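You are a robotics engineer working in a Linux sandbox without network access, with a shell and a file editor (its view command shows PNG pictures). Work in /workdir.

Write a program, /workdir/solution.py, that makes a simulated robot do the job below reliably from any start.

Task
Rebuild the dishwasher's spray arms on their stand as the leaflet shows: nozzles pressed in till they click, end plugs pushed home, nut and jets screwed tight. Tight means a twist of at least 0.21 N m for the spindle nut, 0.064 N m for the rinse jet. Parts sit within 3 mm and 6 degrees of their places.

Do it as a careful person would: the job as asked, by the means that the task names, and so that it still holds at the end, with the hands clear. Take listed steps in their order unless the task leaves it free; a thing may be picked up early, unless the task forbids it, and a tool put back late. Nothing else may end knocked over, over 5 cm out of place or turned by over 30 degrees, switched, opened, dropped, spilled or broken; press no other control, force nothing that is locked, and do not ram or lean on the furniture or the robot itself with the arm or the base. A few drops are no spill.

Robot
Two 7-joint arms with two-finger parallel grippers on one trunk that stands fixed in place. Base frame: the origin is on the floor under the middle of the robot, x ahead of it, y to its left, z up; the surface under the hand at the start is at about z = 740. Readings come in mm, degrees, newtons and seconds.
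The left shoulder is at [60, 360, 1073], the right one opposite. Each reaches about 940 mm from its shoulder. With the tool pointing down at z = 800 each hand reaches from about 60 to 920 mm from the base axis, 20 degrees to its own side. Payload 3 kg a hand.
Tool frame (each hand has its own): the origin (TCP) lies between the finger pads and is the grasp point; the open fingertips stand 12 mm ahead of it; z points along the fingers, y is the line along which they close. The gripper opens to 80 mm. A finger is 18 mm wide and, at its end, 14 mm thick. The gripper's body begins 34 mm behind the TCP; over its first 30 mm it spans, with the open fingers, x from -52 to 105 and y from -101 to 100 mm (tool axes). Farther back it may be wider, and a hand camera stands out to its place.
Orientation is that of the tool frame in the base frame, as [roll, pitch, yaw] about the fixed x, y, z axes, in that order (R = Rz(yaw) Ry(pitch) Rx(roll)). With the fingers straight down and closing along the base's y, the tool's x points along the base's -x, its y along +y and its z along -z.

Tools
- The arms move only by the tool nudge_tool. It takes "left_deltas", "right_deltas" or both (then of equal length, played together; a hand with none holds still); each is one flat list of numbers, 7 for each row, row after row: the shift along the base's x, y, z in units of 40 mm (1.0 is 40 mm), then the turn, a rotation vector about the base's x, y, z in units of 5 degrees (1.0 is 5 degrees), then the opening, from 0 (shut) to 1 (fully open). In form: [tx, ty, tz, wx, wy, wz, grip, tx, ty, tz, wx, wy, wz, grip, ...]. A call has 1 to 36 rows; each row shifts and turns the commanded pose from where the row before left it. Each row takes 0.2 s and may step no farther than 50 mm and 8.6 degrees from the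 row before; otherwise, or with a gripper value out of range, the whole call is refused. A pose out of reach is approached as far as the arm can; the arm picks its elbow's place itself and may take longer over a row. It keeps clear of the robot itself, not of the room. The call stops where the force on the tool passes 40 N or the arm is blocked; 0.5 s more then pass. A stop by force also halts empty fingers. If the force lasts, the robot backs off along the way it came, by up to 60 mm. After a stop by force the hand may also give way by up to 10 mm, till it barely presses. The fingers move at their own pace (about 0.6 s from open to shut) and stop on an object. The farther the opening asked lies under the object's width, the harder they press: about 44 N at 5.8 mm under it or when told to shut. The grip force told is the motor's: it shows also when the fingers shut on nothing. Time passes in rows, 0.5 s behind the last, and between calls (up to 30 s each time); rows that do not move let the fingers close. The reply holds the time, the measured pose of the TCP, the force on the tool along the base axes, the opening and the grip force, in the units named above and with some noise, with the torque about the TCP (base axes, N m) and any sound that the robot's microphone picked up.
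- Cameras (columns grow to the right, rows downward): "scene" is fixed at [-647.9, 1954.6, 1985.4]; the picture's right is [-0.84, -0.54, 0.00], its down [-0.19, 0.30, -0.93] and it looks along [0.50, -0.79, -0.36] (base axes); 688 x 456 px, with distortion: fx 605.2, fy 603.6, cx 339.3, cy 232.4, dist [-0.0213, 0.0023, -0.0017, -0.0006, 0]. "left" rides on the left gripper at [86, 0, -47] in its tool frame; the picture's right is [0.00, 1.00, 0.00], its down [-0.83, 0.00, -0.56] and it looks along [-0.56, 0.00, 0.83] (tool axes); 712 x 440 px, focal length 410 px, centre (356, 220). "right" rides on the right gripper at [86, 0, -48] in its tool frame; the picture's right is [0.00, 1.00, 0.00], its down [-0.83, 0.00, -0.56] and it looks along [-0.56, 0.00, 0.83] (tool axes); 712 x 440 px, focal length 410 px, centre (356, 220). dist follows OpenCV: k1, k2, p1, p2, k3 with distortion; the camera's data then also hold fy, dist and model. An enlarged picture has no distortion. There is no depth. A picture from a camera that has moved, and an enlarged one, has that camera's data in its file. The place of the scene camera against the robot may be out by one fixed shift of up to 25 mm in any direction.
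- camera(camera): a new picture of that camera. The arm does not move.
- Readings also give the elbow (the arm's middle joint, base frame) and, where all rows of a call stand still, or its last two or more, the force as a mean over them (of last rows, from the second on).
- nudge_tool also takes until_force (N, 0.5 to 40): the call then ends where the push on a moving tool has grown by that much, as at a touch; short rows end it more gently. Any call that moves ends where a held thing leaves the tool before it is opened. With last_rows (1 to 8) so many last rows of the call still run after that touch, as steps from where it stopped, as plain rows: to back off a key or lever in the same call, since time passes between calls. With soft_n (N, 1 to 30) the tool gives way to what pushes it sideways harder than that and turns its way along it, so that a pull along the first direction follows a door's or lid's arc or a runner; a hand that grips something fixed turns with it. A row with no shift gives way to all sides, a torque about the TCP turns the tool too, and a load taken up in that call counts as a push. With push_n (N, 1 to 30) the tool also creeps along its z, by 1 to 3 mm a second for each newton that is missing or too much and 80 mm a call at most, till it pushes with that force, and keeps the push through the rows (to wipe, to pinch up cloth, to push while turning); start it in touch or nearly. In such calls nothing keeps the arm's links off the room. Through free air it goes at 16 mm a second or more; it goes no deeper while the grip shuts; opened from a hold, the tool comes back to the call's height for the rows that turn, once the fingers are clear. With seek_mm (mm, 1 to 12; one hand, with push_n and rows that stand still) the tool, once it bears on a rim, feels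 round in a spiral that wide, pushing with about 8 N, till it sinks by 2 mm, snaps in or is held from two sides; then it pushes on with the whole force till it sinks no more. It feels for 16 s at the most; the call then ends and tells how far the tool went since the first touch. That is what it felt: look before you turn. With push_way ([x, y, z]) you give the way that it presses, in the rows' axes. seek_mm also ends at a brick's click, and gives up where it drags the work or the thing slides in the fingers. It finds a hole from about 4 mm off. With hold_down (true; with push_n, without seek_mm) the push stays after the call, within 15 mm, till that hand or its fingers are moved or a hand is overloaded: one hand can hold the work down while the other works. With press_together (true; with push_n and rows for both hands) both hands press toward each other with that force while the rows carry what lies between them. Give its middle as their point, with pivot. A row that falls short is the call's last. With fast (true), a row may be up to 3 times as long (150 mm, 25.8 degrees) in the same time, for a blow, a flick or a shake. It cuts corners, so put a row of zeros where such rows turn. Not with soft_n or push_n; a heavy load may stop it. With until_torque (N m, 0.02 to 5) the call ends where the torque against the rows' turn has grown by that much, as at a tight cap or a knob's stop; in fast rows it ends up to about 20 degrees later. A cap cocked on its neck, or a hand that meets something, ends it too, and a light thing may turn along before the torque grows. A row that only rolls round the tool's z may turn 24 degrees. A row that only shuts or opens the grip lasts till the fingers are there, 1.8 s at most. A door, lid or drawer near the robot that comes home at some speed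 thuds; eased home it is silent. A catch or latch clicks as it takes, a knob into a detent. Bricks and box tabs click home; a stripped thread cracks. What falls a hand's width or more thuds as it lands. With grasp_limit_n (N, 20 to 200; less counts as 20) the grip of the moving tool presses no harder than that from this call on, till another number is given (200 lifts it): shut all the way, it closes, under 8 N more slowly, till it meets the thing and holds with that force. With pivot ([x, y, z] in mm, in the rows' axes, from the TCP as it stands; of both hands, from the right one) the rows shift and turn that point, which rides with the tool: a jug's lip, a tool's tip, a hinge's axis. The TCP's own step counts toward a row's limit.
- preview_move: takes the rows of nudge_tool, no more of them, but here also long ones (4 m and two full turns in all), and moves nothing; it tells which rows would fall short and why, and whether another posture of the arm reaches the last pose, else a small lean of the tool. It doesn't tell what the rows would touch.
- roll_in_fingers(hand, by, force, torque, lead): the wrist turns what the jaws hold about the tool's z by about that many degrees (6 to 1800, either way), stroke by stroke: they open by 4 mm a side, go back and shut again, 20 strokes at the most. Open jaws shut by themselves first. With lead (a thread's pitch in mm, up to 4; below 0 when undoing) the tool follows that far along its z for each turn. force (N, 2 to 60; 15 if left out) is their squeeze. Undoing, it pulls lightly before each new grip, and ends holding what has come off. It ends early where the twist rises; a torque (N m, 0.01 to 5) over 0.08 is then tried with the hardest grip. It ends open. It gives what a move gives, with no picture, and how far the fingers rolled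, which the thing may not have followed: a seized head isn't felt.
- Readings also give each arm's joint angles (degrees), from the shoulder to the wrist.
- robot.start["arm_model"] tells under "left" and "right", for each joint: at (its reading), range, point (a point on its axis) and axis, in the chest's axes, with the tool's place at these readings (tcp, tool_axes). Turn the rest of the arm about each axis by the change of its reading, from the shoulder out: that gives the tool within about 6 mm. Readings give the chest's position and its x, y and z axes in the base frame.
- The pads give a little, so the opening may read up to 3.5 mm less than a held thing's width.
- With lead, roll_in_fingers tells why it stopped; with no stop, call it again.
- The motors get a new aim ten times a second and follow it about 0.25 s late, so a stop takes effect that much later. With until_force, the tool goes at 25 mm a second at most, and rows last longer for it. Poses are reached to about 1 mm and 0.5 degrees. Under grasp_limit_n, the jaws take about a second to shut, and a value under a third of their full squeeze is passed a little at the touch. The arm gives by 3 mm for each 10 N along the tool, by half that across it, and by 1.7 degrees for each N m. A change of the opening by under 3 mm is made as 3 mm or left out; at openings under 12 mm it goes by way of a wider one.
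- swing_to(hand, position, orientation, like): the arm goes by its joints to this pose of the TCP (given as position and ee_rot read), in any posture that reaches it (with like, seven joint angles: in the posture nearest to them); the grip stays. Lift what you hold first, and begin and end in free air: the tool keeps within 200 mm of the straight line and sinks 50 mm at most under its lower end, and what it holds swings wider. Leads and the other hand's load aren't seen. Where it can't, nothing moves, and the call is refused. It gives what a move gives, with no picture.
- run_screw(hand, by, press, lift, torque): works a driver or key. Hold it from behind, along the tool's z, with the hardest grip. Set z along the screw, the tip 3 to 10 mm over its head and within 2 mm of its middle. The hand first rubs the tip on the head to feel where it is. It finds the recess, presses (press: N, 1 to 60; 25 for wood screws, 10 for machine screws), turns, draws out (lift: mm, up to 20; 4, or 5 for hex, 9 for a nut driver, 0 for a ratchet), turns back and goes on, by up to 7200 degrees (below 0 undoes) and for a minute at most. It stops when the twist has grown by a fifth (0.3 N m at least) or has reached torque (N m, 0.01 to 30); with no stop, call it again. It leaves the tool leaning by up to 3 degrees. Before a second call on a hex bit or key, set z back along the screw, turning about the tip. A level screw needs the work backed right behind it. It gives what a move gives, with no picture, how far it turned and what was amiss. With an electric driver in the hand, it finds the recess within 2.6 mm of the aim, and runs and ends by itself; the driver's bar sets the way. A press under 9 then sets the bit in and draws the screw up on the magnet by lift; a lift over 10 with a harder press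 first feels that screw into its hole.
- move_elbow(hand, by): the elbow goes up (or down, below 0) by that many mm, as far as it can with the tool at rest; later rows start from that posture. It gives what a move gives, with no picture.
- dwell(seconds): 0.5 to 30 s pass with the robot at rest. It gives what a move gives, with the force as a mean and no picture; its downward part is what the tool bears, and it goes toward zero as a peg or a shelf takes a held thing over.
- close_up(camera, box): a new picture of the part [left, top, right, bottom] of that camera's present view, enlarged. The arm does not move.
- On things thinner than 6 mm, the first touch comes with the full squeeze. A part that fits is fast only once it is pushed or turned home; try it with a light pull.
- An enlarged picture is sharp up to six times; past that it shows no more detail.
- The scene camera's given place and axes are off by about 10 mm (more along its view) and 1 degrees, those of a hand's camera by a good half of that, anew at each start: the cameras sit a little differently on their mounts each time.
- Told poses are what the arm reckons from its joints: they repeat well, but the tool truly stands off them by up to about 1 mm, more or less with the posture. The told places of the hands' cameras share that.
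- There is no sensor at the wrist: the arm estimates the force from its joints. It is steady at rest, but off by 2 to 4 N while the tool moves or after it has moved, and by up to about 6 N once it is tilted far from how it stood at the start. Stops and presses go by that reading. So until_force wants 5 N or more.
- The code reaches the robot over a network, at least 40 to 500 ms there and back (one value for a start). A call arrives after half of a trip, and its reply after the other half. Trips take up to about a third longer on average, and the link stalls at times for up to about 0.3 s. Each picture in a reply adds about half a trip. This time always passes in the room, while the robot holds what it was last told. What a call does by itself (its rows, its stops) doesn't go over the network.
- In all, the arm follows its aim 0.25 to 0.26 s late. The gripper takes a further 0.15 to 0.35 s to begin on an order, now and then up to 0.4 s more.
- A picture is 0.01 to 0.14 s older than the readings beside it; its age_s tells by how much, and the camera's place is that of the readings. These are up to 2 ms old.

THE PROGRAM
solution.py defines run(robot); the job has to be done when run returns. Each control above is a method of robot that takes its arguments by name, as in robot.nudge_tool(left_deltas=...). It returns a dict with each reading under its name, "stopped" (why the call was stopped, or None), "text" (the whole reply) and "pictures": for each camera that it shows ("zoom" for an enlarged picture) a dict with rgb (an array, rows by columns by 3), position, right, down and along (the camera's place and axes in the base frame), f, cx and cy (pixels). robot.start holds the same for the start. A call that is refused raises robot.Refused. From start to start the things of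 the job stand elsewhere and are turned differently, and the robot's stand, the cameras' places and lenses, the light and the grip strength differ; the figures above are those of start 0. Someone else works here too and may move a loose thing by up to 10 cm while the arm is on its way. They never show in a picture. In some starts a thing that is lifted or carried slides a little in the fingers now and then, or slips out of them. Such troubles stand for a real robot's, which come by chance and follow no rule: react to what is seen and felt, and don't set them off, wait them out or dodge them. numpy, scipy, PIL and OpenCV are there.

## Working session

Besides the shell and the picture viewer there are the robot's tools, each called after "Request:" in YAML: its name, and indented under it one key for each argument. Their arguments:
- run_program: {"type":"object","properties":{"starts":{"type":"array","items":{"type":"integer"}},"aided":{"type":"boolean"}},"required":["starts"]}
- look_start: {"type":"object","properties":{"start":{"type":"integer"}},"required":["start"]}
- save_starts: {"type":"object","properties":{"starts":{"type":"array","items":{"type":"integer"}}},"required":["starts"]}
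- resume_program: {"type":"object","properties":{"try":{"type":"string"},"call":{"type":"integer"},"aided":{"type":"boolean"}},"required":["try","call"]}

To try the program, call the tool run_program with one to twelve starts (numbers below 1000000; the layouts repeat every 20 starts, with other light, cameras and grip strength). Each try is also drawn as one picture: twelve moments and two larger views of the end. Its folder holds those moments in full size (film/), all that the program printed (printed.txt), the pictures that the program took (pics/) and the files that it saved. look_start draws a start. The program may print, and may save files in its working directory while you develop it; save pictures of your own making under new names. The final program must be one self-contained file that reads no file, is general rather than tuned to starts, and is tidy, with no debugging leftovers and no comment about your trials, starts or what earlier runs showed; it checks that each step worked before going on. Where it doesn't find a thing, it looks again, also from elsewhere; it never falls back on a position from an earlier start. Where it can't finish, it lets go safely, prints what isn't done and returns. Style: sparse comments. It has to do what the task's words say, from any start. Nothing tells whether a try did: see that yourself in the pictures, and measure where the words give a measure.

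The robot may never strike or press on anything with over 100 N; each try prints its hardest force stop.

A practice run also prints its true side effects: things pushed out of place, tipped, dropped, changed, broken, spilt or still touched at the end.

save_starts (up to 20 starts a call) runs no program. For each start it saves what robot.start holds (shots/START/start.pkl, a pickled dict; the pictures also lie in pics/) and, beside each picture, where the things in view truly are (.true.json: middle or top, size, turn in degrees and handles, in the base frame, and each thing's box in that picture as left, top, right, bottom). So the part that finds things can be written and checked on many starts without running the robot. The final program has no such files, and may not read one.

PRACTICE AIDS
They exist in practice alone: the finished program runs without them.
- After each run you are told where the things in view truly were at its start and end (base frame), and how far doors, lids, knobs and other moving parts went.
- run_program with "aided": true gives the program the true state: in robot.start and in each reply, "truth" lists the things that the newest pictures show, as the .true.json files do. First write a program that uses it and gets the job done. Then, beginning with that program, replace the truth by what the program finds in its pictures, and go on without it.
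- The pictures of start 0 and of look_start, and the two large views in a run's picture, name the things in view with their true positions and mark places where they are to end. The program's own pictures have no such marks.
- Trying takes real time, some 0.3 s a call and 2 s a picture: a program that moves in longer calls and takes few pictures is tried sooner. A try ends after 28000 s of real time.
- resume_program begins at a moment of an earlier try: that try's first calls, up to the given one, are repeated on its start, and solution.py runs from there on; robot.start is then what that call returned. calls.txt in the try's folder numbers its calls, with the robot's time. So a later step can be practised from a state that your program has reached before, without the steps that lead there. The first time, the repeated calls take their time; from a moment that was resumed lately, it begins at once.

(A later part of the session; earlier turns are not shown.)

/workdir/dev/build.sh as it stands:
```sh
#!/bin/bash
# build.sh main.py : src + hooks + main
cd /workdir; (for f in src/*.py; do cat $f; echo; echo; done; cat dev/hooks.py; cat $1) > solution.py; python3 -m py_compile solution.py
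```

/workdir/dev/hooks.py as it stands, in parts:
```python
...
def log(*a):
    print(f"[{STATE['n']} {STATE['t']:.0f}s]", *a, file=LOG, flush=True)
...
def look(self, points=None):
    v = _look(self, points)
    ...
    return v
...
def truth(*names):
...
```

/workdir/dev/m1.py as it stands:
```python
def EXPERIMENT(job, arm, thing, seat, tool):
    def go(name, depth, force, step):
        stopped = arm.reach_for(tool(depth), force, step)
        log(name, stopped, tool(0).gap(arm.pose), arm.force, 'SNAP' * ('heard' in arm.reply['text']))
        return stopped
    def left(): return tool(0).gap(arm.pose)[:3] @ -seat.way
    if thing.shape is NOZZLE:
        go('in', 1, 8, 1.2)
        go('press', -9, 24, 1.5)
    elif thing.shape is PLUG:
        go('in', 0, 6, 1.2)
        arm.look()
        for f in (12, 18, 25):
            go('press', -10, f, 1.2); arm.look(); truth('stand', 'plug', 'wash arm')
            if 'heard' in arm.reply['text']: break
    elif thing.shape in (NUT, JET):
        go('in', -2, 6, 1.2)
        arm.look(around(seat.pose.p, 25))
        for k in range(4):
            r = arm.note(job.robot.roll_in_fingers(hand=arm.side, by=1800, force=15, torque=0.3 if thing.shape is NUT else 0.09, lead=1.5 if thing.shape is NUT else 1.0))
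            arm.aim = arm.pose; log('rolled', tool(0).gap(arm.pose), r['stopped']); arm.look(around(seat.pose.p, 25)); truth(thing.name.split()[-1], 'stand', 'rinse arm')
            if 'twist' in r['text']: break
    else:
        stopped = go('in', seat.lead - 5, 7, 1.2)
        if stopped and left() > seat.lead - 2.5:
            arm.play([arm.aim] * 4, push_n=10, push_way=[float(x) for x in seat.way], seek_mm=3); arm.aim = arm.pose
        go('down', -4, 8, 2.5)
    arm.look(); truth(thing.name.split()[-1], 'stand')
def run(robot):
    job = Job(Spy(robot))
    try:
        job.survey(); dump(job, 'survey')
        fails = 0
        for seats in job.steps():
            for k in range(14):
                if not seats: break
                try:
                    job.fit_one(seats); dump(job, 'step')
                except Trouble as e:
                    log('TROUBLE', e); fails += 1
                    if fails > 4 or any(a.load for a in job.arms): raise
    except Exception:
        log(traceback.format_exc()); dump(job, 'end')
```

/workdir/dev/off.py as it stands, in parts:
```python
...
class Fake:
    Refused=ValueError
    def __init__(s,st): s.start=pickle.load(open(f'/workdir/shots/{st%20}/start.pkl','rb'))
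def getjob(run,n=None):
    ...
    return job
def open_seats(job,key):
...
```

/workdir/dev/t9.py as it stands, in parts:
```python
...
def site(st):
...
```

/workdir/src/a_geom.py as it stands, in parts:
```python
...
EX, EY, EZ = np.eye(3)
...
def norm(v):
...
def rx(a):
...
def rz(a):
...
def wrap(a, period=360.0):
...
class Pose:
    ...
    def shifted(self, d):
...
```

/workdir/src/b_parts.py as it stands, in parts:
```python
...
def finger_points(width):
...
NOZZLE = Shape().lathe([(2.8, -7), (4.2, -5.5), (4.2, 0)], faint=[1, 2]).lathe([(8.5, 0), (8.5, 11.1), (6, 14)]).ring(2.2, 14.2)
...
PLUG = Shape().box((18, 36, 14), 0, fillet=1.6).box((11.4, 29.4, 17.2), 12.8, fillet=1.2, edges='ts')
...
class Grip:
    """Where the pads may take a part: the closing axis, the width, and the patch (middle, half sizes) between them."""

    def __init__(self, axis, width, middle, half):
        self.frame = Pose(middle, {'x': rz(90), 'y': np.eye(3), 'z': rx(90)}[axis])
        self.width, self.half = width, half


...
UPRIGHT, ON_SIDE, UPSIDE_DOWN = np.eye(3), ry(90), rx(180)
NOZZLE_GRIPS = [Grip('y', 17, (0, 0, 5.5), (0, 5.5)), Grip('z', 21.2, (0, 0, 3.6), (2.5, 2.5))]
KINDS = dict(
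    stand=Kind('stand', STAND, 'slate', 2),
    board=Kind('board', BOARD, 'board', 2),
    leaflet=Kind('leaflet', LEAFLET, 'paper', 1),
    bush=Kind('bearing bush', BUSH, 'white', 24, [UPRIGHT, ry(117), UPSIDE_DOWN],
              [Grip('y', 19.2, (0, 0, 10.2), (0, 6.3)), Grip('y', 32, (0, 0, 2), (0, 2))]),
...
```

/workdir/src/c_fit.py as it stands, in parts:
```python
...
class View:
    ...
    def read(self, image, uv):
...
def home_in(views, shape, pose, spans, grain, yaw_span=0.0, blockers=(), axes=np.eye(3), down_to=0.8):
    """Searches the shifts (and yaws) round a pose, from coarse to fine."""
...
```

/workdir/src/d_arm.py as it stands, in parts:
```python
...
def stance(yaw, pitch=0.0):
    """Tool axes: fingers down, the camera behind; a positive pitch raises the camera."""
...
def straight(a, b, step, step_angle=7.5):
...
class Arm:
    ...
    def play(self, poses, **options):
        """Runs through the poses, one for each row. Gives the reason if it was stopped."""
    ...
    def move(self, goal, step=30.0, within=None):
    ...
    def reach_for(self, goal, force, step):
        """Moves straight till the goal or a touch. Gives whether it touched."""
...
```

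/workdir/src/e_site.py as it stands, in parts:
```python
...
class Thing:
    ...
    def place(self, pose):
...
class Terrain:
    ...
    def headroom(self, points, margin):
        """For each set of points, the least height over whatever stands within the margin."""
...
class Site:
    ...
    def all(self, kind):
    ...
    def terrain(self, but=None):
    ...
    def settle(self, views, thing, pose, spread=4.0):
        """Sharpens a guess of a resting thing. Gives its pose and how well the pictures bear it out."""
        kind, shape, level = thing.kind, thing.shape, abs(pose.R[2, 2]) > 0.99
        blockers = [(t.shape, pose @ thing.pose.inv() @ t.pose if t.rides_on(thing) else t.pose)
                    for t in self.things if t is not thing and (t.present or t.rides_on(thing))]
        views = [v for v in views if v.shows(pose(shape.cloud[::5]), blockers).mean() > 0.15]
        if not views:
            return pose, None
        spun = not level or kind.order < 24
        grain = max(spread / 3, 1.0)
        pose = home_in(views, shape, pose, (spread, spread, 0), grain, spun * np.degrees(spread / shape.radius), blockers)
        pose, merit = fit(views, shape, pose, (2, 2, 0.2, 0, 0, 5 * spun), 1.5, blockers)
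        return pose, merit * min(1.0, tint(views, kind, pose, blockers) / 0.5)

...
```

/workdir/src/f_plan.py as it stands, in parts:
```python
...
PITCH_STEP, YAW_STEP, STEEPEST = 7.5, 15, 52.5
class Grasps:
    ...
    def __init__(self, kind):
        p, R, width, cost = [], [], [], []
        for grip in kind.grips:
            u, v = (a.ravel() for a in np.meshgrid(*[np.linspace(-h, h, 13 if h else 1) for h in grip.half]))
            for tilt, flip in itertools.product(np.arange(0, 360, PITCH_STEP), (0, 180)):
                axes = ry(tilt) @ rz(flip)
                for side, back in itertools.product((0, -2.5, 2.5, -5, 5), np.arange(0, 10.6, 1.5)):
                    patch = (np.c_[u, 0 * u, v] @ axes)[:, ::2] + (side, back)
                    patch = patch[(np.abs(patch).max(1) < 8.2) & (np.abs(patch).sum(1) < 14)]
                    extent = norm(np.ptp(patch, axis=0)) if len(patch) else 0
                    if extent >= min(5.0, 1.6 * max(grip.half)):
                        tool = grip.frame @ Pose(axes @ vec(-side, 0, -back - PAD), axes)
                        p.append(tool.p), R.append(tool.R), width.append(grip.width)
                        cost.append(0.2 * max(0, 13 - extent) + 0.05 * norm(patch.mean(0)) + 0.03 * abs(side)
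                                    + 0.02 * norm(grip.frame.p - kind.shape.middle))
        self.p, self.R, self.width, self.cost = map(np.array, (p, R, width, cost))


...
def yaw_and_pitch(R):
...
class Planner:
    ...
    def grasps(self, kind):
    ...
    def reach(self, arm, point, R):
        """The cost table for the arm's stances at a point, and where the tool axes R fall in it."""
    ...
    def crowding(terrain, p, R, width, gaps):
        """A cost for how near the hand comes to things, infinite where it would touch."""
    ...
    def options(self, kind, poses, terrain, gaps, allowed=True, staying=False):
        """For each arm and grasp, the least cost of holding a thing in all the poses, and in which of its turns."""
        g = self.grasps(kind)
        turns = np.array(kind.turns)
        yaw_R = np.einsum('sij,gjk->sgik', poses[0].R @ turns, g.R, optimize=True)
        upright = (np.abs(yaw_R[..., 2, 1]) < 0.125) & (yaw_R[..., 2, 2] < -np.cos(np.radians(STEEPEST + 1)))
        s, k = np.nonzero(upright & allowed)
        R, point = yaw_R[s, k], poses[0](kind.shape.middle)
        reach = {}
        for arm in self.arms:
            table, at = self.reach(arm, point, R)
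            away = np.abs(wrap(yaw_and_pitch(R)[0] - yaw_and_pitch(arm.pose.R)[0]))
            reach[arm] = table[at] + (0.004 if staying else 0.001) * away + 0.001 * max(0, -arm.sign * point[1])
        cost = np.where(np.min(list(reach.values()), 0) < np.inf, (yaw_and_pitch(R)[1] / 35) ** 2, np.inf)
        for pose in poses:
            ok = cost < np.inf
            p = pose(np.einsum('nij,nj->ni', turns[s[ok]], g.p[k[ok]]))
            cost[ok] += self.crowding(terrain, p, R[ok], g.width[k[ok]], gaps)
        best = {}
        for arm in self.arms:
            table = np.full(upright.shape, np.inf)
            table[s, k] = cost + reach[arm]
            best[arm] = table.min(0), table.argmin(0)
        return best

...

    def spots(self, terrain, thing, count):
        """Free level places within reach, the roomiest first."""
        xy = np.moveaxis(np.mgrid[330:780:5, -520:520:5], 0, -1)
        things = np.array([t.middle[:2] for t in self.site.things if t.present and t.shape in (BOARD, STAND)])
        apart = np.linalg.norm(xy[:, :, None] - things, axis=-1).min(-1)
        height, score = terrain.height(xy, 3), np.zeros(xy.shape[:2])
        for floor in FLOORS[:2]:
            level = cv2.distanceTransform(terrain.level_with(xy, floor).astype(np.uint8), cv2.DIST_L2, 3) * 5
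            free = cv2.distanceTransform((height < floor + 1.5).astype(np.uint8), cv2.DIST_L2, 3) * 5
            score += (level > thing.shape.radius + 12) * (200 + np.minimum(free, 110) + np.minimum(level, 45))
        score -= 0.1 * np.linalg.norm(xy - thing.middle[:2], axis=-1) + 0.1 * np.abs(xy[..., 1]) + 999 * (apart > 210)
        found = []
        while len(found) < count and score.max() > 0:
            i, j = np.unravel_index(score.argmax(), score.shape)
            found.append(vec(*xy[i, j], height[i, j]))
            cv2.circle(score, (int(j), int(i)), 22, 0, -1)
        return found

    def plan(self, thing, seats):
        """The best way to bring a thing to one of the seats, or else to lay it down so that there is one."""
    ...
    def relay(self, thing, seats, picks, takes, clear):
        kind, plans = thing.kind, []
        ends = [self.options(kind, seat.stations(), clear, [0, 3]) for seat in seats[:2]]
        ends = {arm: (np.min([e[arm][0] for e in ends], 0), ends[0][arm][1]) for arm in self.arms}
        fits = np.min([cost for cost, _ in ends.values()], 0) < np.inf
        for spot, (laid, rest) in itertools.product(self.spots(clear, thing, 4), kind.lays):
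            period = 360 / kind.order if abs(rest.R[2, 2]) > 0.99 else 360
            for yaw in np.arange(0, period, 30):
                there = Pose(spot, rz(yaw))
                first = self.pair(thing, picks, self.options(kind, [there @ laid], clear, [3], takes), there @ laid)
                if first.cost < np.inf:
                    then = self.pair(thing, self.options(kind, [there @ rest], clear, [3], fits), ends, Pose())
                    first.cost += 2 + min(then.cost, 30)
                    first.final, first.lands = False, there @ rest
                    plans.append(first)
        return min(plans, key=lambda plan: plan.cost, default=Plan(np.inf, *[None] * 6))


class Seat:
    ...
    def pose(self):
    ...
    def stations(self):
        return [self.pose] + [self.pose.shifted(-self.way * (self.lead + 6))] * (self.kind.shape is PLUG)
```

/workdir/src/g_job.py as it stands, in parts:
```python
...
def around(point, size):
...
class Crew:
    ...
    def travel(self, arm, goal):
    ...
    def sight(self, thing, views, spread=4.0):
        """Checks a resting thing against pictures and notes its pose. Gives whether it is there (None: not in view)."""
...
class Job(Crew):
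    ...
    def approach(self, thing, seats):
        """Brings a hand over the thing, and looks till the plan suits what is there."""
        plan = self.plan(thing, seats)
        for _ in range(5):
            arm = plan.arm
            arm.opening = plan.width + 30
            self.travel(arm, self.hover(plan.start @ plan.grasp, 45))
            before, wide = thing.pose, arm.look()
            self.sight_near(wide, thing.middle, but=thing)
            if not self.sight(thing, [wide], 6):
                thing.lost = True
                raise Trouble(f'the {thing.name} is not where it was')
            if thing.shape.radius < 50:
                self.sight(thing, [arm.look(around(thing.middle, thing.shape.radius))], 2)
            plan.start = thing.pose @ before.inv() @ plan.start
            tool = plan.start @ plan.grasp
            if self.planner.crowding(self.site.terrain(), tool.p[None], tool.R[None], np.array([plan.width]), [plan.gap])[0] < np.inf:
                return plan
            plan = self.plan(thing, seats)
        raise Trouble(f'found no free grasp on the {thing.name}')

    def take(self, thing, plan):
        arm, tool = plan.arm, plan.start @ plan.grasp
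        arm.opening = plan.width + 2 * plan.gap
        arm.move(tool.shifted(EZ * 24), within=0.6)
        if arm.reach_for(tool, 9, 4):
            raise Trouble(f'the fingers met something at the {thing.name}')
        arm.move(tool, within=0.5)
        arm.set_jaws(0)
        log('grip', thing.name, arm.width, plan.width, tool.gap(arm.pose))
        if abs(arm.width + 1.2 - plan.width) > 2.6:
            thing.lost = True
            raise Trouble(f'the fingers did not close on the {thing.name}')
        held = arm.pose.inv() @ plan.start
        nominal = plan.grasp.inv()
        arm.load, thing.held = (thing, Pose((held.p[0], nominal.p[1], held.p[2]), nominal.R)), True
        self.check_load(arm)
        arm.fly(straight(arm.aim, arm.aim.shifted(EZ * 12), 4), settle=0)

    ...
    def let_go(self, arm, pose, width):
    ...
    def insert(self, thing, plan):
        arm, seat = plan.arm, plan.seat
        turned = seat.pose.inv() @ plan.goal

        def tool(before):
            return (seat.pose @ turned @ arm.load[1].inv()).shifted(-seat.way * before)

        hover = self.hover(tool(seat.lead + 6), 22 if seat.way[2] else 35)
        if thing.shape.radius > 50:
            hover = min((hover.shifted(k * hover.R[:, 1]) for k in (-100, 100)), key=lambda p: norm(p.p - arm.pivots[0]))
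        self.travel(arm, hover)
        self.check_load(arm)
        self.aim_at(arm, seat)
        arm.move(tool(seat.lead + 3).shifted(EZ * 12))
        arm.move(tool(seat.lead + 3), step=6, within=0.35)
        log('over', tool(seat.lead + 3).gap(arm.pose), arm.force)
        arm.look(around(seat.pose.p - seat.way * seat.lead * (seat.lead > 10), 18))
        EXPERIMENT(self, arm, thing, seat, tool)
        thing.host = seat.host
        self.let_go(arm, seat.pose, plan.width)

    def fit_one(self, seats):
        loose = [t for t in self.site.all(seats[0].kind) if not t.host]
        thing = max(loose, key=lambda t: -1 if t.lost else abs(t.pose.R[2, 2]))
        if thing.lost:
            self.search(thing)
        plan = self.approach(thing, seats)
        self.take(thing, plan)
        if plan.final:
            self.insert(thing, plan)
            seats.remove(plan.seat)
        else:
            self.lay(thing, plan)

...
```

```bash
cd /workdir && python3 - <<'E'
s=open('src/b_parts.py').read()
s=s.replace('''    def __init__(self, axis, width, middle, half):
        self.frame = Pose(middle, {'x': rz(90), 'y': np.eye(3), 'z': rx(90)}[axis])
        self.width, self.half = width, half
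''','''    def __init__(self, axis, width, middle, half, cost=0.0):
        self.frame = Pose(middle, {'x': rz(90), 'y': np.eye(3), 'z': rx(90)}[axis] if isinstance(axis, str) else axis)
        self.width, self.half, self.cost = width, half, cost


def slanting_grip(shape, slant):
    """A grip over the corners of a lying part: good enough to get it out of a tight place."""
    across = (shape.cloud - shape.middle) @ rx(slant)[:, 1]
    return Grip(rx(slant), round(np.ptp(across)), shape.middle + rx(slant)[:, 1] * (across.min() + across.max()) / 2, (2.5, 2.5), 3.0)
''')
s=s.replace("Grip('z', 21.2, (0, 0, 3.6), (2.5, 2.5))]","Grip('z', 21.2, (0, 0, 3.6), (2.5, 2.5))]\nNOZZLE_GRIPS += [slanting_grip(NOZZLE, slant) for slant in (22.5, 45, 67.5)]")
open('src/b_parts.py','w').write(s)
s=open('src/f_plan.py').read()
s=s.replace("+ 0.02 * norm(grip.frame.p - kind.shape.middle))","+ 0.02 * norm(grip.frame.p - kind.shape.middle) + grip.cost)")
a=s.index("        turns = np.array(kind.turns)"); b=s.index("        reach = {}")
s=s[:a]+'''        turns = np.array(kind.turns)
        up = poses[0].R[2] @ turns
        upright = (np.abs(up @ g.R[:, :, 1].T) < 0.125) & (up @ g.R[:, :, 2].T < -np.cos(np.radians(STEEPEST + 1)))
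        s, k = np.nonzero(upright & allowed)
        R, point = poses[0].R @ turns[s] @ g.R[k], poses[0](kind.shape.middle)
'''+s[b:]
s=s.replace('''        fits = np.min([cost for cost, _ in ends.values()], 0) < np.inf
''','''        fits = np.min([cost for cost, _ in ends.values()], 0) < np.inf
        costs = self.grasps(kind).cost + np.min([cost for cost, _ in picks.values()], 0)
        takes = takes & (costs <= np.sort(costs)[120])
''')
s=s.replace('''        return [self.pose] + [self.pose.shifted(-self.way * (self.lead + 6))] * (self.kind.shape is PLUG)''','''        """The poses in which the hand has to have room. A nozzle can be let go short of its seat, and pressed after."""
        befores = {PLUG: (0, self.lead + 6), NOZZLE: (3,)}.get(self.kind.shape, (0,))
        return [self.pose.shifted(-self.way * before) for before in befores]''')
open('src/f_plan.py','w').write(s)
E
cat > dev/t12.py <<'E'
exec(open('/workdir/dev/off.py').read())
def yp(T): return '(%4.0f,%3.0f)'%yaw_and_pitch(T.R)
job=getjob(sys.argv[1],int(sys.argv[2]))
for key in sys.argv[3:]:
    kind=KINDS[key]; seats=open_seats(job,key)
    for thing in job.site.all(kind):
        if thing.host: continue
        old=thing.pose
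        for k in range(3):
            t0=time.time()
            try: p=job.planner.plan(thing,seats)
            except Trouble as e: print(e); break
            print(key,p.arm.side,'%.1f'%p.cost,'final' if p.final else 'RELAY',thing.pose.p,yp(p.start@p.grasp),p.goal.p,yp(p.goal@p.grasp),p.grasp.p,p.width,p.gap,'%.1fs'%(time.time()-t0))
            if p.final: break
            thing.place(p.lands)
        thing.place(old)
E
python3 dev/t12.py 013_start14 227 red plug; python3 dev/t12.py 013_start3 186 blue red
```

```text
red left 12.0 RELAY [541.47 215.32 748.5 ] ( -90,  7) [595.   370.   768.61] ( -75,  7) [-7.36 -1.67  6.77] 21.0 7.0 5.1s
red left 5.2 final [595.   370.   768.61] ( -30, 45) [665.56 -86.16 791.99] (-107,-45) [-7.6  0.  13.1] 17.0 7.0 2.0s
plug left 5.6 RELAY [700.39 282.86 759.98] ( -95, -7) [525.   270.   767.91] ( -90, 52) [-1.21  0.   16.17] 36 7.0 10.3s
plug left 0.8 final [525.   270.   769.11] ( -90, -0) [604.79 182.04 783.  ] ( -77,  0) [-6.25  0.    2.  ] 36 7.0 0.4s
plug left 5.7 RELAY [767.9  276.6  760.01] ( -95, -7) [625.   385.   767.91] (  60, 52) [-1.21  0.   16.17] 36 7.0 7.9s
plug left 0.9 final [625.   385.   769.11] (  60, -0) [604.79 182.04 783.  ] ( -77,  0) [-6.25  0.    2.  ] 36 7.0 0.4s
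blue left 8.3 RELAY [513.99 477.55 748.48] (  69,  7) [515.   405.   768.38] (  60,  7) [-3.8   4.96  3.6 ] 21.2 3.0 7.3s
blue left 5.4 final [515.   405.   768.38] ( -30, 45) [492.41 124.6  791.33] ( -69,-45) [-7.6  0.  13.1] 17.0 7.0 2.1s
red right 12.0 RELAY [364.22 347.61 748.48] (   3, -7) [645.    0.  748.5] (  45, -7) [-6.2   0.22  4.88] 21.0 7.0 5.3s
red right 5.5 final [645.    0.  748.5] ( -90, 45) [467.02 -37.42 791.53] (  81,-45) [-7.6  0.  13.1] 17.0 7.0 2.0s
red right 1.8 final [420.98 287.64 759.93] (  -0, -0) [467.02 -37.42 791.53] (  36,  0) [-0.    0.   14.75] 17.0 7.0 1.6s
```

```bash
cd /workdir && python3 - <<'E'
s=open('src/e_site.py').read()
s=s.replace('''        pose = home_in(views, shape, pose, (spread, spread, 0), grain, spun * np.degrees(spread / shape.radius), blockers)
''','''        spin = 180 if spread > shape.radius / 2 and not level else np.degrees(spread / shape.radius)
        pose = home_in(views, shape, pose, (spread, spread, 0), grain, spun * spin, blockers)
''').replace("grain = max(spread / 3, 1.0)","grain = float(np.clip(spread / 3, 1.0, shape.radius / 8))")
open('src/e_site.py','w').write(s)
s=open('src/f_plan.py').read()
s=s.replace('''    def spots(self''','''    def poke(self, arm, point):
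        """The best upright pose with the shut fingertips just over a point."""
        R = np.array([stance(yaw) for yaw in range(0, 360, YAW_STEP)])
        table, at = self.reach(arm, point, R)
        p = np.tile(point + 14.5 * EZ, (len(R), 1))
        away = np.abs(wrap(yaw_and_pitch(R)[0] - yaw_and_pitch(arm.pose.R)[0]))
        k = np.argmin(table[at] + 0.004 * away + np.minimum(self.crowding(self.site.terrain(), p, R, np.zeros(len(R)), [0]), 20))
        return Pose(p[k], R[k])

    def spots(self''')
open('src/f_plan.py','w').write(s)
s=open('src/g_job.py').read()
s=s.replace("if not self.sight(thing, [wide], 6):","if not self.sight(thing, [wide], 8):")
s=s.replace("-1 if t.lost else abs(t.pose.R[2, 2])","-2 if t.lost else -round(abs(t.pose.R[2, 2]))")
s=s.replace("if abs(arm.width + 1.2 - plan.width) > 2.6:","if not -3.8 - 3 * (not plan.final) < arm.width - plan.width < 1.4:")
s=s.replace('''        self.let_go(arm, seat.pose, plan.width)
''','''        self.let_go(arm, seat.pose, plan.width)
        AFTER(self, arm, thing, seat)
''')
open('src/g_job.py','w').write(s)
s=open('dev/m1.py').read()
s=s.replace('''        go('in', 1, 8, 1.2)
        go('press', -9, 24, 1.5)
''','''        spare = job.site.terrain().headroom(tool(0)(finger_points(arm.width)), 0); log('spare', spare)
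        go('in', 1, 8, 1.2); snap = 'heard' in arm.reply['text']
        arm.look(around(seat.pose.p, 18))
        if spare > 0.5: go('press', -9, 24, 1.5)
        else: go('half', -2, 13, 1.2)
        thing.snap = snap or 'heard' in arm.reply['text']
''')
s=s.replace('def run(','''def AFTER(job, arm, thing, seat):
    if thing.shape is NOZZLE and not thing.snap:
        arm.look(around(seat.pose.p, 18)); truth('nozzle')
        thing.place(seat.pose.shifted(EZ * 6))
        tool = job.planner.poke(arm, seat.pose.p + 20 * EZ)
        arm.opening = 0
        job.travel(arm, tool.shifted(EZ * 15)); arm.look(around(seat.pose.p, 25))
        arm.move(tool, within=0.7)
        for f in (22, 30):
            st = arm.reach_for(tool.shifted(EZ * -20), f, 1.5); log('poke', st, arm.pose.p - seat.pose.p, arm.force, 'SNAP' * ('heard' in arm.reply['text']))
            if 'heard' in arm.reply['text']: break
        arm.play(straight(arm.aim, tool.shifted(EZ * 15), 10)); thing.place(seat.pose); arm.look(); truth('nozzle', 'stand')
def run(''')
open('dev/m1.py','w').write(s)
E
dev/build.sh dev/m1.py
```

```text
(no output)
```

Request:
run_program:
  starts: [14,3]
  aided: true

```text
start 14: the program ran to its end; ended at 545 s after 348 calls; force stops 0; side effects: arm plug1 is still touched; picture: runs/014_start14/film.png
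truly, at the start (base frame, mm): spray arm stand middle [638.0, 28.0, 793.0], turned -78.0 degrees; bearing bush middle [523.0, -276.0, 769.0], turned -77.0 degrees; steel wash arm middle [650.0, 401.0, 774.0], turned -5.0 degrees; square coupling middle [544.0, -340.0, 775.0], turned -77.0 degrees; steel rinse arm middle [666.0, -378.0, 768.0], turned -77.0 degrees; thrust ring middle [586.0, -260.0, 764.0], turned -77.0 degrees; arm end plug middle [699.0, 283.0, 775.0], turned -98.0 degrees; arm end plug middle [767.0, 277.0, 775.0], turned -98.0 degrees; spindle nut middle [688.0, -298.0, 768.0], turned -77.0 degrees; blue wash nozzle middle [534.0, 341.0, 763.0], turned -95.0 degrees; blue wash nozzle middle [589.0, 337.0, 763.0], turned -95.0 degrees; blue wash nozzle middle [583.0, 277.0, 763.0], turned -95.0 degrees; blue wash nozzle middle [638.0, 272.0, 763.0], turned -95.0 degrees; red wash nozzle middle [543.0, 213.0, 748.0], turned -46.0 degrees; red wash nozzle middle [644.0, 332.0, 763.0], turned -95.0 degrees; rinse jet middle [752.0, -221.0, 765.0], turned -77.0 degrees
truly, at the end (base frame, mm): spray arm stand middle [638.0, 28.0, 793.0], turned -78.0 degrees; steel wash arm middle [638.0, 26.0, 788.0], turned -77.0 degrees; square coupling middle [544.0, -340.0, 775.0], turned -77.0 degrees; steel rinse arm middle [666.0, -378.0, 768.0], turned -77.0 degrees; thrust ring middle [586.0, -260.0, 764.0], turned -77.0 degrees; arm end plug middle [624.0, 270.0, 769.0], turned 60.0 degrees; arm end plug middle [603.0, 189.0, 805.0], turned 102.0 degrees; spindle nut middle [688.0, -298.0, 768.0], turned -77.0 degrees; blue wash nozzle middle [620.0, 106.0, 795.0], turned -97.0 degrees; blue wash nozzle middle [656.0, -54.0, 795.0], turned -97.0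 degrees; blue wash nozzle middle [649.0, -21.0, 795.0], turned -97.0 degrees; blue wash nozzle middle [627.0, 73.0, 795.0], turned -96.0 degrees; red wash nozzle middle [612.0, 139.0, 796.0], turned 28.0 degrees; red wash nozzle middle [664.0, -87.0, 795.0], turned -97.0 degrees; rinse jet middle [752.0, -221.0, 765.0], turned -77.0 degrees; rinse jet middle [766.0, -279.0, 765.0], turned -77.0 degrees

start 3: the program ran to its end; ended at 441 s after 298 calls; force stops 0; side effects: none; picture: runs/014_start3/film.png
truly, at the start (base frame, mm): spray arm stand middle [484.0, 77.0, 793.0], turned 81.0 degrees; bearing bush middle [418.0, -165.0, 769.0], turned -99.0 degrees; steel wash arm middle [530.0, 418.0, 774.0], turned 1.0 degrees; square coupling middle [412.0, -232.0, 775.0], turned -99.0 degrees; steel rinse arm middle [510.0, -315.0, 768.0], turned -99.0 degrees; thrust ring middle [482.0, -176.0, 764.0], turned -99.0 degrees; arm end plug middle [591.0, 305.0, 775.0], turned -93.0 degrees; arm end plug middle [659.0, 306.0, 775.0], turned -93.0 degrees; spindle nut middle [562.0, -250.0, 768.0], turned -99.0 degrees; blue wash nozzle middle [421.0, 347.0, 763.0], turned -89.0 degrees; blue wash nozzle middle [518.0, 477.0, 748.0], turned -22.0 degrees; blue wash nozzle middle [476.0, 288.0, 763.0], turned -89.0 degrees; blue wash nozzle middle [531.0, 288.0, 763.0], turned -89.0 degrees; red wash nozzle middle [421.0, 287.0, 763.0], turned -89.0 degrees; red wash nozzle middle [362.0, 345.0, 748.0], turned -132.0 degrees; rinse jet middle [650.0, -204.0, 765.0], turned -99.0 degrees
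truly, at the end (base frame, mm): spray arm stand middle [484.0, 77.0, 793.0], turned 81.0 degrees; bearing bush middle [484.0, 77.0, 779.0], turned -109.0 degrees; steel wash arm middle [484.0, 76.0, 788.0], turned -99.0 degrees; square coupling middle [412.0, -232.0, 775.0], turned -99.0 degrees; steel rinse arm middle [510.0, -315.0, 768.0], turned -99.0 degrees; thrust ring middle [482.0, -176.0, 764.0], turned -99.0 degrees; arm end plug middle [591.0, 305.0, 775.0], turned 135.0 degrees; arm end plug middle [659.0, 306.0, 775.0], turned 135.0 degrees; spindle nut middle [562.0, -250.0, 768.0], turned -99.0 degrees; blue wash nozzle middle [477.0, 29.0, 795.0], turned -68.0 degrees; blue wash nozzle middle [492.0, 124.0, 795.0], turned 76.0 degrees; blue wash nozzle middle [497.0, 157.0, 795.0], turned -84.0 degrees; blue wash nozzle middle [472.0, -5.0, 795.0], turned -83.0 degrees; red wash nozzle middle [421.0, 287.0, 763.0], turned -89.0 degrees; red wash nozzle middle [502.0, 191.0, 798.0], turned 157.0 degrees; rinse jet middle [650.0, -204.0, 765.0], turned -99.0 degrees
```

```bash
cd /workdir && W=200 dev/lg 014_start14 190 | grep -v "sight.*board\|preview\|nudge_tool\|TRUTH" | tail -90; echo; W=200 dev/lg 014_start3 96 | grep -v "sight\|preview\|nudge_tool\|TRUTH\|mouth\|left \[" | tail -80
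```

```text
[196 315s] grip blue nozzle 15.2 17.0 [-0.17 -0.15  0.34  0.26  0.17  0.3 ]
[197 315s] load 197 blue nozzle [ 0.66 -0.45 -0.86 -0.04  0.05  0.  ] 0.76 15.2
[200 322s] load 200 blue nozzle [ 0.06 -0.05 -0.   -0.01  0.24 -0.  ] 0.77 15.6
[201 322s] sight 201 wash arm [ 0.25 -0.2   0.   -0.    0.   -0.  ] 0.82
[202 322s] mouth 202 wash arm [ 0.   -0.02  0.01  0.    0.    0.  ] 0.85
[204 325s] over [-0.09  0.22  0.03  0.11 -0.05 -0.08] [-0.3  0.6  1. ]
[205 325s] spare 2.1997376702831843
[206 328s] in True [ 0.01  0.12  6.23  0.11 -0.05 -0.08] [0.7 0.7 3. ] 
[208 331s] press False [ 0.31 -0.28 -0.47  0.15 -0.25 -0.08] [-5.3  5.8 18. ] SNAP
[211 335s] left [ 0.11 -0.08 -1.67  0.    0.    0.  ]
[211 335s] plan red nozzle left 11.6 RELAY [541.47 215.32 748.51] [-92.  -8.] [540.   380.   768.68] [-105.   -8.] [-6.52 -0.38  5.48] 21.0 7.0
[215 346s] sight 215 red nozzle [-0.36  0.11  0.    0.    0.   -0.5 ] 0.77
[216 346s] sight 216 red nozzle [-0.18 -0.13  0.05  0.   -0.    0.95] 0.8
[220 353s] grip red nozzle 18.4 21.0 [ 0.    0.05 -0.19 -0.2   0.1   0.1 ]
[221 353s] load 221 red nozzle [-0.19 -0.46  0.07  0.01  0.77  0.02] 0.76 18.4
[224 357s] load 224 red nozzle [ 0.93 -0.11 -0.56 -0.   -0.5   0.02] 0.58 18.4
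[226 361s] laid [-0.03  0.16 -0.51  0.26 -0.06  0.08] [0.2 1.2 1.2]
[229 365s] left [-0.34 -0.2  -0.54  0.    0.    0.  ]
[229 365s] plan red nozzle left 5.2 final [540.   380.   768.68] [-60.  45.] [614.15 139.84 792.82] [-108.  -45.] [-7.6  0.  13.1] 17.0 7.0
[233 371s] sight 233 red nozzle [ 5.52  4.05 -0.01  0.    0.   -9.72] 0.65
[234 371s] sight 234 red nozzle [ 0.29  0.02 -0.05  0.    0.    0.47] 0.76
[241 383s] grip red nozzle 15.2 17.0 [ 0.25  0.09 -0.42 -0.09 -0.04  0.25]
[242 383s] load 242 red nozzle [-0.05 -0.43  0.55 -0.04  0.15  0.04] 0.73 15.2
[245 390s] load 245 red nozzle [ 0.02 -0.09 -0.01 -0.02 -0.02  0.02] 0.78 15.2
[246 390s] sight 246 wash arm [1.27 0.15 0.04 0.   0.   0.19] 0.79
[247 390s] mouth 247 wash arm [-0.11  0.23  0.01  0.    0.    0.  ] 0.9
[249 394s] over [-0.32 -0.03  0.08 -0.06 -0.01  0.06] [1.5 2.5 2.3]
[250 394s] spare 0.07625904796839222
[251 397s] in True [-0.02  0.77  6.08 -0.06 -0.01  0.06] [1.3 2.7 4.1] 
[253 399s] half False [-0.22  0.57  0.78 -0.   -0.18  0.1 ] [-0.3  5.8 12.2] SNAP
[256 403s] left [-0.62 -0.13 -1.02  0.07 -0.1   0.07]
[256 403s] plan red nozzle left 1.5 final [644.77 331.32 759.98] [-105.   -0.] [665.82 -86.21 792.88] [-107.   -0.] [-0.    0.   14.75] 17.0 7.0
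[260 408s] sight 260 end plug [-0.48 -0.8   0.01  0.    0.    2.89] 0.67
[260 408s] sight 260 red nozzle [-0.9   0.32 -0.01  0.    0.    0.  ] 0.65
[261 408s] sight 261 red nozzle [0.04 0.09 0.02 0.   0.   0.  ] 0.71
[266 416s] grip red nozzle 15.6 17.0 [ 0.4  -0.23  0.06  0.12  0.07  0.  ]
[267 416s] load 267 red nozzle [ 0.07 -0.55 -0.78 -0.04  0.03  0.  ] 0.77 15.6
[270 422s] load 270 red nozzle [ 0.05  0.02  0.01 -0.03  0.16  0.  ] 0.79 15.6
[271 422s] sight 271 wash arm [-1.24 -0.01  0.   -0.    0.   -0.22] 0.82
[272 422s] mouth 272 wash arm [0.02 0.02 0.01 0.   0.   0.  ] 0.8
[277 430s] over [ 0.07  0.12 -0.54 -0.06  0.13 -0.15] [1.3 1.4 1.3]
[278 430s] spare 2.0124281491348484
[279 433s] in True [-0.03 -0.08  5.76 -0.06  0.13 -0.15] [0.3 1.4 2.7] 
[281 436s] press False [ 0.17 -0.38 -0.54  0.01  0.01 -0.14] [-6.2  6.  16.9] SNAP
[284 440s] left [-0.03 -0.48 -1.04  0.    0.    0.  ]
[284 440s] plan end plug left 4.9 RELAY [700.33 281.64 760.02] [-92. -15.] [635.   290.   767.97] [-120.   45.] [-2.39  0.   15.93] 36 7.0
[288 456s] sight 288 end plug [ 0.26 -0.16  0.03  0.    0.    2.72] 0.67
[288 456s] sight 288 end plug [-0.22  0.54  0.02  0.    0.   -2.61] 0.74
[289 456s] sight 289 end plug [-0.02  0.17  0.05  0.    0.    0.22] 0.74
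[296 469s] grip end plug 35.2 36 [ 0.61 -0.44 -0.22 -0.1   0.01  0.13]
[297 469s] load 297 end plug [ 0.49 -0.57 -1.21  0.01  1.88 -0.02] 0.81 35.2
[300 474s] load 300 end plug [-0.47 -0.01  0.39 -0.06 -1.95  0.05] 0.8 35.2
[302 478s] laid [ 0.22 -0.97 -0.54 -0.02  0.   -0.18] [-0.6 -0.9  0.4]
[305 482s] left [-0.3   0.16  0.1   0.   -0.   -0.1 ]
[305 482s] plan end plug left 0.6 final [635.   290.   769.18] [-120.   -0.] [604.89 182.23 783.88] [-78.  -0.] [-6.25  0.    2.  ] 36 7.0
[309 486s] sight 309 end plug [ 2.41  1.08  0.01  0.   -0.   -0.67] 0.29
[309 486s] TROUBLE the end plug is not where it was
[309 486s] plan end plug left 4.9 RELAY [768.58 276.2  760.04] [-93. -15.] [765.   360.   767.98] [-120.   45.] [-2.39  0.   15.93] 36 7.0
[313 498s] sight 313 end plug [-1.22 -0.1   0.03  0.    0.   -1.66] 0.75
[314 498s] sight 314 end plug [0.03 0.21 0.15 0.   0.   0.21] 0.74
[321 509s] grip end plug 35.2 36 [ 0.32  0.5  -0.56 -0.08  0.2  -0.2 ]
[322 509s] load 322 end plug [ 0.82 -0.58 -0.87 -0.1   2.11  0.05] 0.79 35.2
[325 514s] load 325 end plug [-0.57 -0.02  0.46 -0.07 -1.9   0.06] 0.81 35.2
[327 519s] laid [ 0.43  0.26 -0.51  0.11 -0.02  0.07] [-0.6  0.8  1.6]
[330 523s] left [-0.3   0.26  0.    0.    0.    0.  ]
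[330 523s] plan end plug left 0.6 final [765.   360.   769.18] [-120.   -0.] [604.89 182.23 783.88] [-78.  -0.] [-6.25  0.    2.  ] 36 7.0
[334 527s] sight 334 end plug [-2.72 -3.75 -0.01 -0.   -0.   -0.59] 0.77
[335 527s] sight 335 end plug [-0.09 -0.07 -0.08 -0.   -0.    0.11] 0.67
[343 540s] grip end plug 35.2 36 [-0.47  0.24  0.06  0.04 -0.14 -0.02]
[344 540s] load 344 end plug [-0.56 -0.59  0.49 -0.04 -1.38  0.09] 0.72 35.2
[347 544s] load 347 end plug [-0.54  0.15  0.22 -0.01  0.09  0.01] 0.77 35.2
[348 544s] sight 348 wash arm [0. 0. 0. 0. 0. 0.] None
[348 544s] TROUBLE the stand is not where it was
[348 544s] Traceback (most recent call last):
  File "solution.py", line 1571, in run
    job.fit_one(seats); dump(job, 'step')
  File "solution.py", line 1459, in fit_one
    self.insert(thing, plan)
  File "solution.py", line 1441, in insert
    self.aim_at(arm, seat)
  File "solution.py", line 1419, in aim_at
    raise Trouble('the stand is not where it was')
<run_path>.Trouble: the stand is not where it was


[96 168s] down True [ 0.79  0.25 -0.19 -0.08  0.06  0.05] [ 0.5  0.  -1.5] 
[99 171s] plan blue nozzle left 8.1 RELAY [514.19 477.58 748.49] [-111.    0.] [520.   410.   768.55] [-120.    0.] [-4.42  4.42  3.6 ] 21.2 3.0
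[111 194s] grip blue nozzle 20.3 21.2 [-0.37  0.62 -0.31  0.    0.   -0.03]
[112 194s] load 112 blue nozzle [ 0.16 -0.07 -0.98  0.04 -0.   -0.03] 0.78 20.3
[115 198s] load 115 blue nozzle [ 0.15  0.01 -0.18  0.01 -0.    0.  ] 0.8 20.3
[117 201s] laid [ 0.28  0.1   0.09  0.01 -0.19  0.13] [-0.4 -0.9  0.7]
[120 204s] plan blue nozzle left 5.4 final [520.   410.   768.55] [-30.  45.] [491.52 124.8  791.97] [-129.  -45.] [ 7.6  0.  13.1] 17.0 7.0
[132 221s] grip blue nozzle 15.5 17.0 [-0.3   0.14  0.36  0.    0.    0.18]
[133 221s] load 133 blue nozzle [-0.22  0.01  0.06 -0.04 -0.01  0.04] 0.69 15.5
[136 228s] load 136 blue nozzle [ 0.16 -0.02 -0.11 -0.04  0.13  0.04] 0.8 15.5
[143 235s] over [ 0.37 -0.28  0.34  0.15 -0.11  0.03] [-0.8 -1.1 -0.8]
[144 235s] spare -0.7121342538318913
[145 236s] in True [ 0.17 -0.08  7.84  0.15 -0.11  0.03] [-1.4  0.5  0.3] 
[147 239s] half True [ 0.07  0.22  3.54  0.15 -0.11  0.03] [-1.7  1.2  1.2] 
[155 249s] poke True [ 0.91 -0.34 26.01] [0.5 0.3 1.7] SNAP
[157 251s] plan blue nozzle left 1.5 final [531.38 287.48 759.99] [-135.   -0.] [472.41  -3.93 792.16] [-129.   -0.] [-0.    0.   14.75] 17.0 7.0
[167 263s] grip blue nozzle 15.7 17.0 [-0.29  0.14  0.14 -0.07 -0.07  0.1 ]
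[168 263s] load 168 blue nozzle [-0.39 -0.09 -0.33  0.01  0.25 -0.  ] 0.67 15.7
[171 268s] load 171 blue nozzle [-0.17 -0.01  0.17  0.01  0.37 -0.  ] 0.72 15.7
[178 275s] over [ 0.04  0.57 -0.07 -0.02 -0.15  0.18] [-0.3  1.7 -2.9]
[179 275s] spare 2.661917161233532
[180 277s] in True [ 0.04  0.27  5.83 -0.02 -0.15  0.28] [-0.3  1.1  1.9] 
[182 280s] press False [ 0.14  0.17 -0.97 -0.08 -0.23  0.28] [-5.8  6.3 20.5] SNAP
[185 284s] plan blue nozzle left 2.0 final [420.97 346.43 759.98] [-150.   15.] [477.65  29.58 792.09] [-129.   15.] [-0.02  0.   15.08] 17.0 7.0
[197 299s] grip blue nozzle 15.8 17.0 [ 0.01 -0.   -0.48 -0.13  0.04 -0.03]
[198 299s] load 198 blue nozzle [-0.2  -0.12 -0.26  0.    0.38  0.  ] 0.67 15.8
[201 305s] load 201 blue nozzle [-0.16  0.    0.21 -0.02  0.16 -0.  ] 0.68 15.8
[205 308s] over [-0.17 -0.2   0.09  0.16  0.03 -0.05] [-0.9  0.1 -1.3]
[206 308s] spare 1.6349315684933572
[207 310s] in True [-0.27 -0.2   5.49  0.16  0.03 -0.05] [0.1 1.  1.9] 
[209 313s] press False [ 0.13 -0.3  -0.81  0.24 -0.03  0.05] [-4.8  5.7 19.3] SNAP
[212 316s] plan blue nozzle left 1.5 final [476.7  288.17 759.98] [-135.   -0.] [497.61 158.13 791.91] [-129.   -0.] [-0.    0.   14.75] 17.0 7.0
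[221 327s] grip blue nozzle 15.7 17.0 [ 0.28 -0.15  0.15  0.21  0.07  0.2 ]
[222 327s] load 222 blue nozzle [-0.28 -0.09 -0.33 -0.01  0.2   0.  ] 0.66 15.7
[225 331s] load 225 blue nozzle [-0.17  0.    0.17 -0.02  0.35  0.  ] 0.69 15.7
[232 338s] over [-0.04 -0.63 -0.31 -0.02  0.29 -0.04] [-1.4  0.9 -0.2]
[233 338s] spare 2.6731919577540566
[234 340s] in True [ 0.16 -0.53  5.79 -0.08  0.21 -0.03] [-0.1  0.5  1.7] 
[236 343s] press False [ 0.16 -0.53 -1.11 -0.07  0.07 -0.03] [-5.7  1.9 21.9] SNAP
[239 346s] plan red nozzle right 11.8 RELAY [364.68 347.56 748.49] [ 3. -7.] [645.    0.  748.5] [-15.  -7.] [-6.2   0.22  4.88] 21.0 7.0
[253 374s] grip red nozzle 18.9 21.0 [ 0.3  -0.04 -0.21 -0.09 -0.21 -0.01]
[254 374s] load 254 red nozzle [-0.34  0.21 -0.89 -0.01 -1.52  0.06] 0.67 18.9
[257 380s] load 257 red nozzle [-0.05  0.17 -0.2  -0.01 -1.26  0.07] 0.66 18.9
[259 384s] laid [ 0.34  0.5   0.66  0.01 -0.02 -0.16] [ 0.1  0.2 -0.4]
[262 388s] plan red nozzle left 5.7 final [645.    0.  748.5] [-150.   45.] [502.46 191.42 791.94] [-69. -45.] [-7.6  0.  13.1] 17.0 7.0
[274 410s] grip red nozzle 15.5 17.0 [ 0.16  0.11  0.2   0.22  0.2  -0.02]
[275 410s] load 275 red nozzle [ 0.15 -0.08 -0.14 -0.    0.1   0.  ] 0.72 15.5
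[278 416s] load 278 red nozzle [ 0.12  0.02 -0.08 -0.01  0.07  0.01] 0.81 15.5
[285 424s] over [-0.1   0.18 -0.15  0.17 -0.35 -0.07] [-0.4 -0.1 -1. ]
[286 424s] spare -0.4256195852121891
[287 426s] in True [-0.3  -0.12  6.25  0.08 -0.39 -0.07] [ 2.3 -1.2  1.8] 
[289 428s] half True [-0.3   0.38  1.95 -0.18 -0.56 -0.1 ] [ 0.8 -1.4  1.9] 
[294 433s] TROUBLE the left arm did not get through (out of reach)
[294 433s] plan red nozzle right 1.8 final [421.33 287.49 759.97] [-0. -0.] [467.35 -38.27 792.23] [36.  0.] [-0.    0.   14.75] 17.0 7.0
[295 435s] TROUBLE the left arm did not get through (out of reach)
[295 435s] plan red nozzle right 1.8 final [421.33 287.49 759.97] [-0. -0.] [467.35 -38.27 792.23] [36.  0.] [-0.    0.   14.75] 17.0 7.0
[296 437s] TROUBLE the left arm did not get through (out of reach)
[296 437s] plan red nozzle right 1.8 final [421.33 287.49 759.97] [-0. -0.] [467.35 -38.27 792.23] [36.  0.] [-0.    0.   14.75] 17.0 7.0
[297 439s] TROUBLE the left arm did not get through (out of reach)
[297 439s] plan red nozzle right 1.8 final [421.33 287.49 759.97] [-0. -0.] [467.35 -38.27 792.23] [36.  0.] [-0.    0.   14.75] 17.0 7.0
[298 441s] TROUBLE the left arm did not get through (out of reach)
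[298 441s] Traceback (most recent call last):
  File "solution.py", line 1571, in run
    job.fit_one(seats); dump(job, 'step')
  File "solution.py", line 1456, in fit_one
    plan = self.approach(thing, seats)
  File "solution.py", line 1344, in approach
    plan = self.plan(thing, seats)
  File "solution.py", line 1337, in plan
    self.park(self.arms[plan.arm is self.arms[0]])
  File "solution.py", line 1200, in park
    arm.fly(self.route(arm, arm.aim, Pose((*arm.aim.p[:2], max(arm.aim.p[2], 960)), arm.aim.R)), settle=0)
  File "solution.py", line 809, in fly
    raise Trouble(f'the {self.side} arm did not get through ({stopped or "out of reach"})')
<run_path>.Trouble: the left arm did not get through (out of reach)
```

```bash
cd /workdir && grep -E "^\[(28[5-9]|29[0-6]) " runs/014_start3/log.txt | grep "nudge" | sed 's/ head pan, tilt: \[[^]]*\]//' | cut -c1-420; python3 -c "
import pickle;d=pickle.load(open('shots/3/start.pkl','rb'));print(d['arm_model']['left']['range'],d['arm_model']['right']['range'])"; python3 dev/vw.py 014_start14 3 0.7 246 250 252 297 300 309 334 344 348
```

```text
[285 424s]   . nudge_tool {'left_deltas': 3} [500.0, 198.2, 814.7] [179.5, 45.2, 110.8] F[-0.4, -0.1, -1.0] T[-0.17, -0.11, -0.13] w15.5 g29.9 q[-55, 54, 46, 134, -111, -10, 19]
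[287 426s]   . nudge_tool {'left_deltas': 8, 'until_force': 8} [499.8, 197.9, 811.1] [179.5, 45.3, 110.8] F[2.3, -1.2, 1.8] T[-0.09, 0.12, -0.29] w15.5 g29.7 q[-56, 55, 46, 134, -112, -9, 18] stopped in row 7 (left hand): the force on the tool changed by as much as was asked; the commanded pose now lies on the row's line, as far along as the tool got
[289 428s]   . nudge_tool {'left_deltas': 7, 'until_force': 13} [499.8, 198.4, 806.8] [179.4, 45.6, 110.7] F[0.8, -1.4, 1.9] T[0.14, 0.07, -0.16] w15.5 g30.0 q[-56, 57, 46, 134, -112, -9, 18] stopped in row 7 (left hand): the force on the tool changed by as much as was asked; the commanded pose now lies on the row's line, as far along as the tool got
[291 430s]   . nudge_tool {'left_deltas': 2} [499.7, 198.4, 807.0] [179.4, 45.6, 110.7] F[0.9, -1.0, 1.5] T[0.16, 0.02, -0.17] w22.5 g0.1 q[-56, 57, 46, 134, -112, -9, 18]
[292 431s]   . nudge_tool {'left_deltas': 3} [499.7, 198.5, 832.2] [179.4, 45.5, 110.8] F[1.8, -1.0, -0.8] T[-0.06, -0.05, -0.45] w22.5 g0.1 q[-54, 50, 46, 135, -109, -13, 20]
[294 433s]   . nudge_tool {'left_deltas': 11} [500.7, 191.4, 839.9] [178.9, 10.1, 106.7] F[1.3, 0.5, -0.6] T[-0.18, 0.12, -0.19] w0.0 g23.5 q[16, 31, -2, 112, -163, -33, 108] left hand out of reach, approached as far as the arm can: row 8 (row 8: joint 5, 6 at its end (1 is at the shoulder); short by 1.0 mm and 4.0 degrees)
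[295 435s]   . nudge_tool {'left_deltas': 4} [499.4, 192.7, 848.0] [178.3, 10.0, 106.7] F[2.1, -0.9, -1.2] T[-0.16, 0.21, -0.32] w0.0 g23.2 q[17, 29, -3, 112, -164, -33, 108] left hand out of reach, approached as far as the arm can: row 1 (row 1: joint 5, 6 at its end (1 is at the shoulder); short by 21.0 mm and 1.0 degrees)
[296 437s]   . nudge_tool {'left_deltas': 3} [497.9, 193.3, 858.6] [177.8, 10.5, 106.5] F[0.4, -1.4, -1.2] T[0.08, -0.15, -0.38] w0.0 g23.2 q[17, 27, -3, 114, -163, -33, 108] left hand out of reach, approached as far as the arm can: row 1 (row 1: joint 5, 6 at its end (1 is at the shoulder); short by 27.0 mm and 1.0 degrees)
[[-164.0, 164.0], [-99.0, 99.0], [-164.0, 164.0], [6.0, 174.0], [-164.0, 164.0], [-33.0, 179.0], [-209.0, 119.0]] [[-164.0, 164.0], [-99.0, 99.0], [-164.0, 164.0], [6.0, 174.0], [-164.0, 164.0], [-33.0, 179.0], [-209.0, 119.0]]
```

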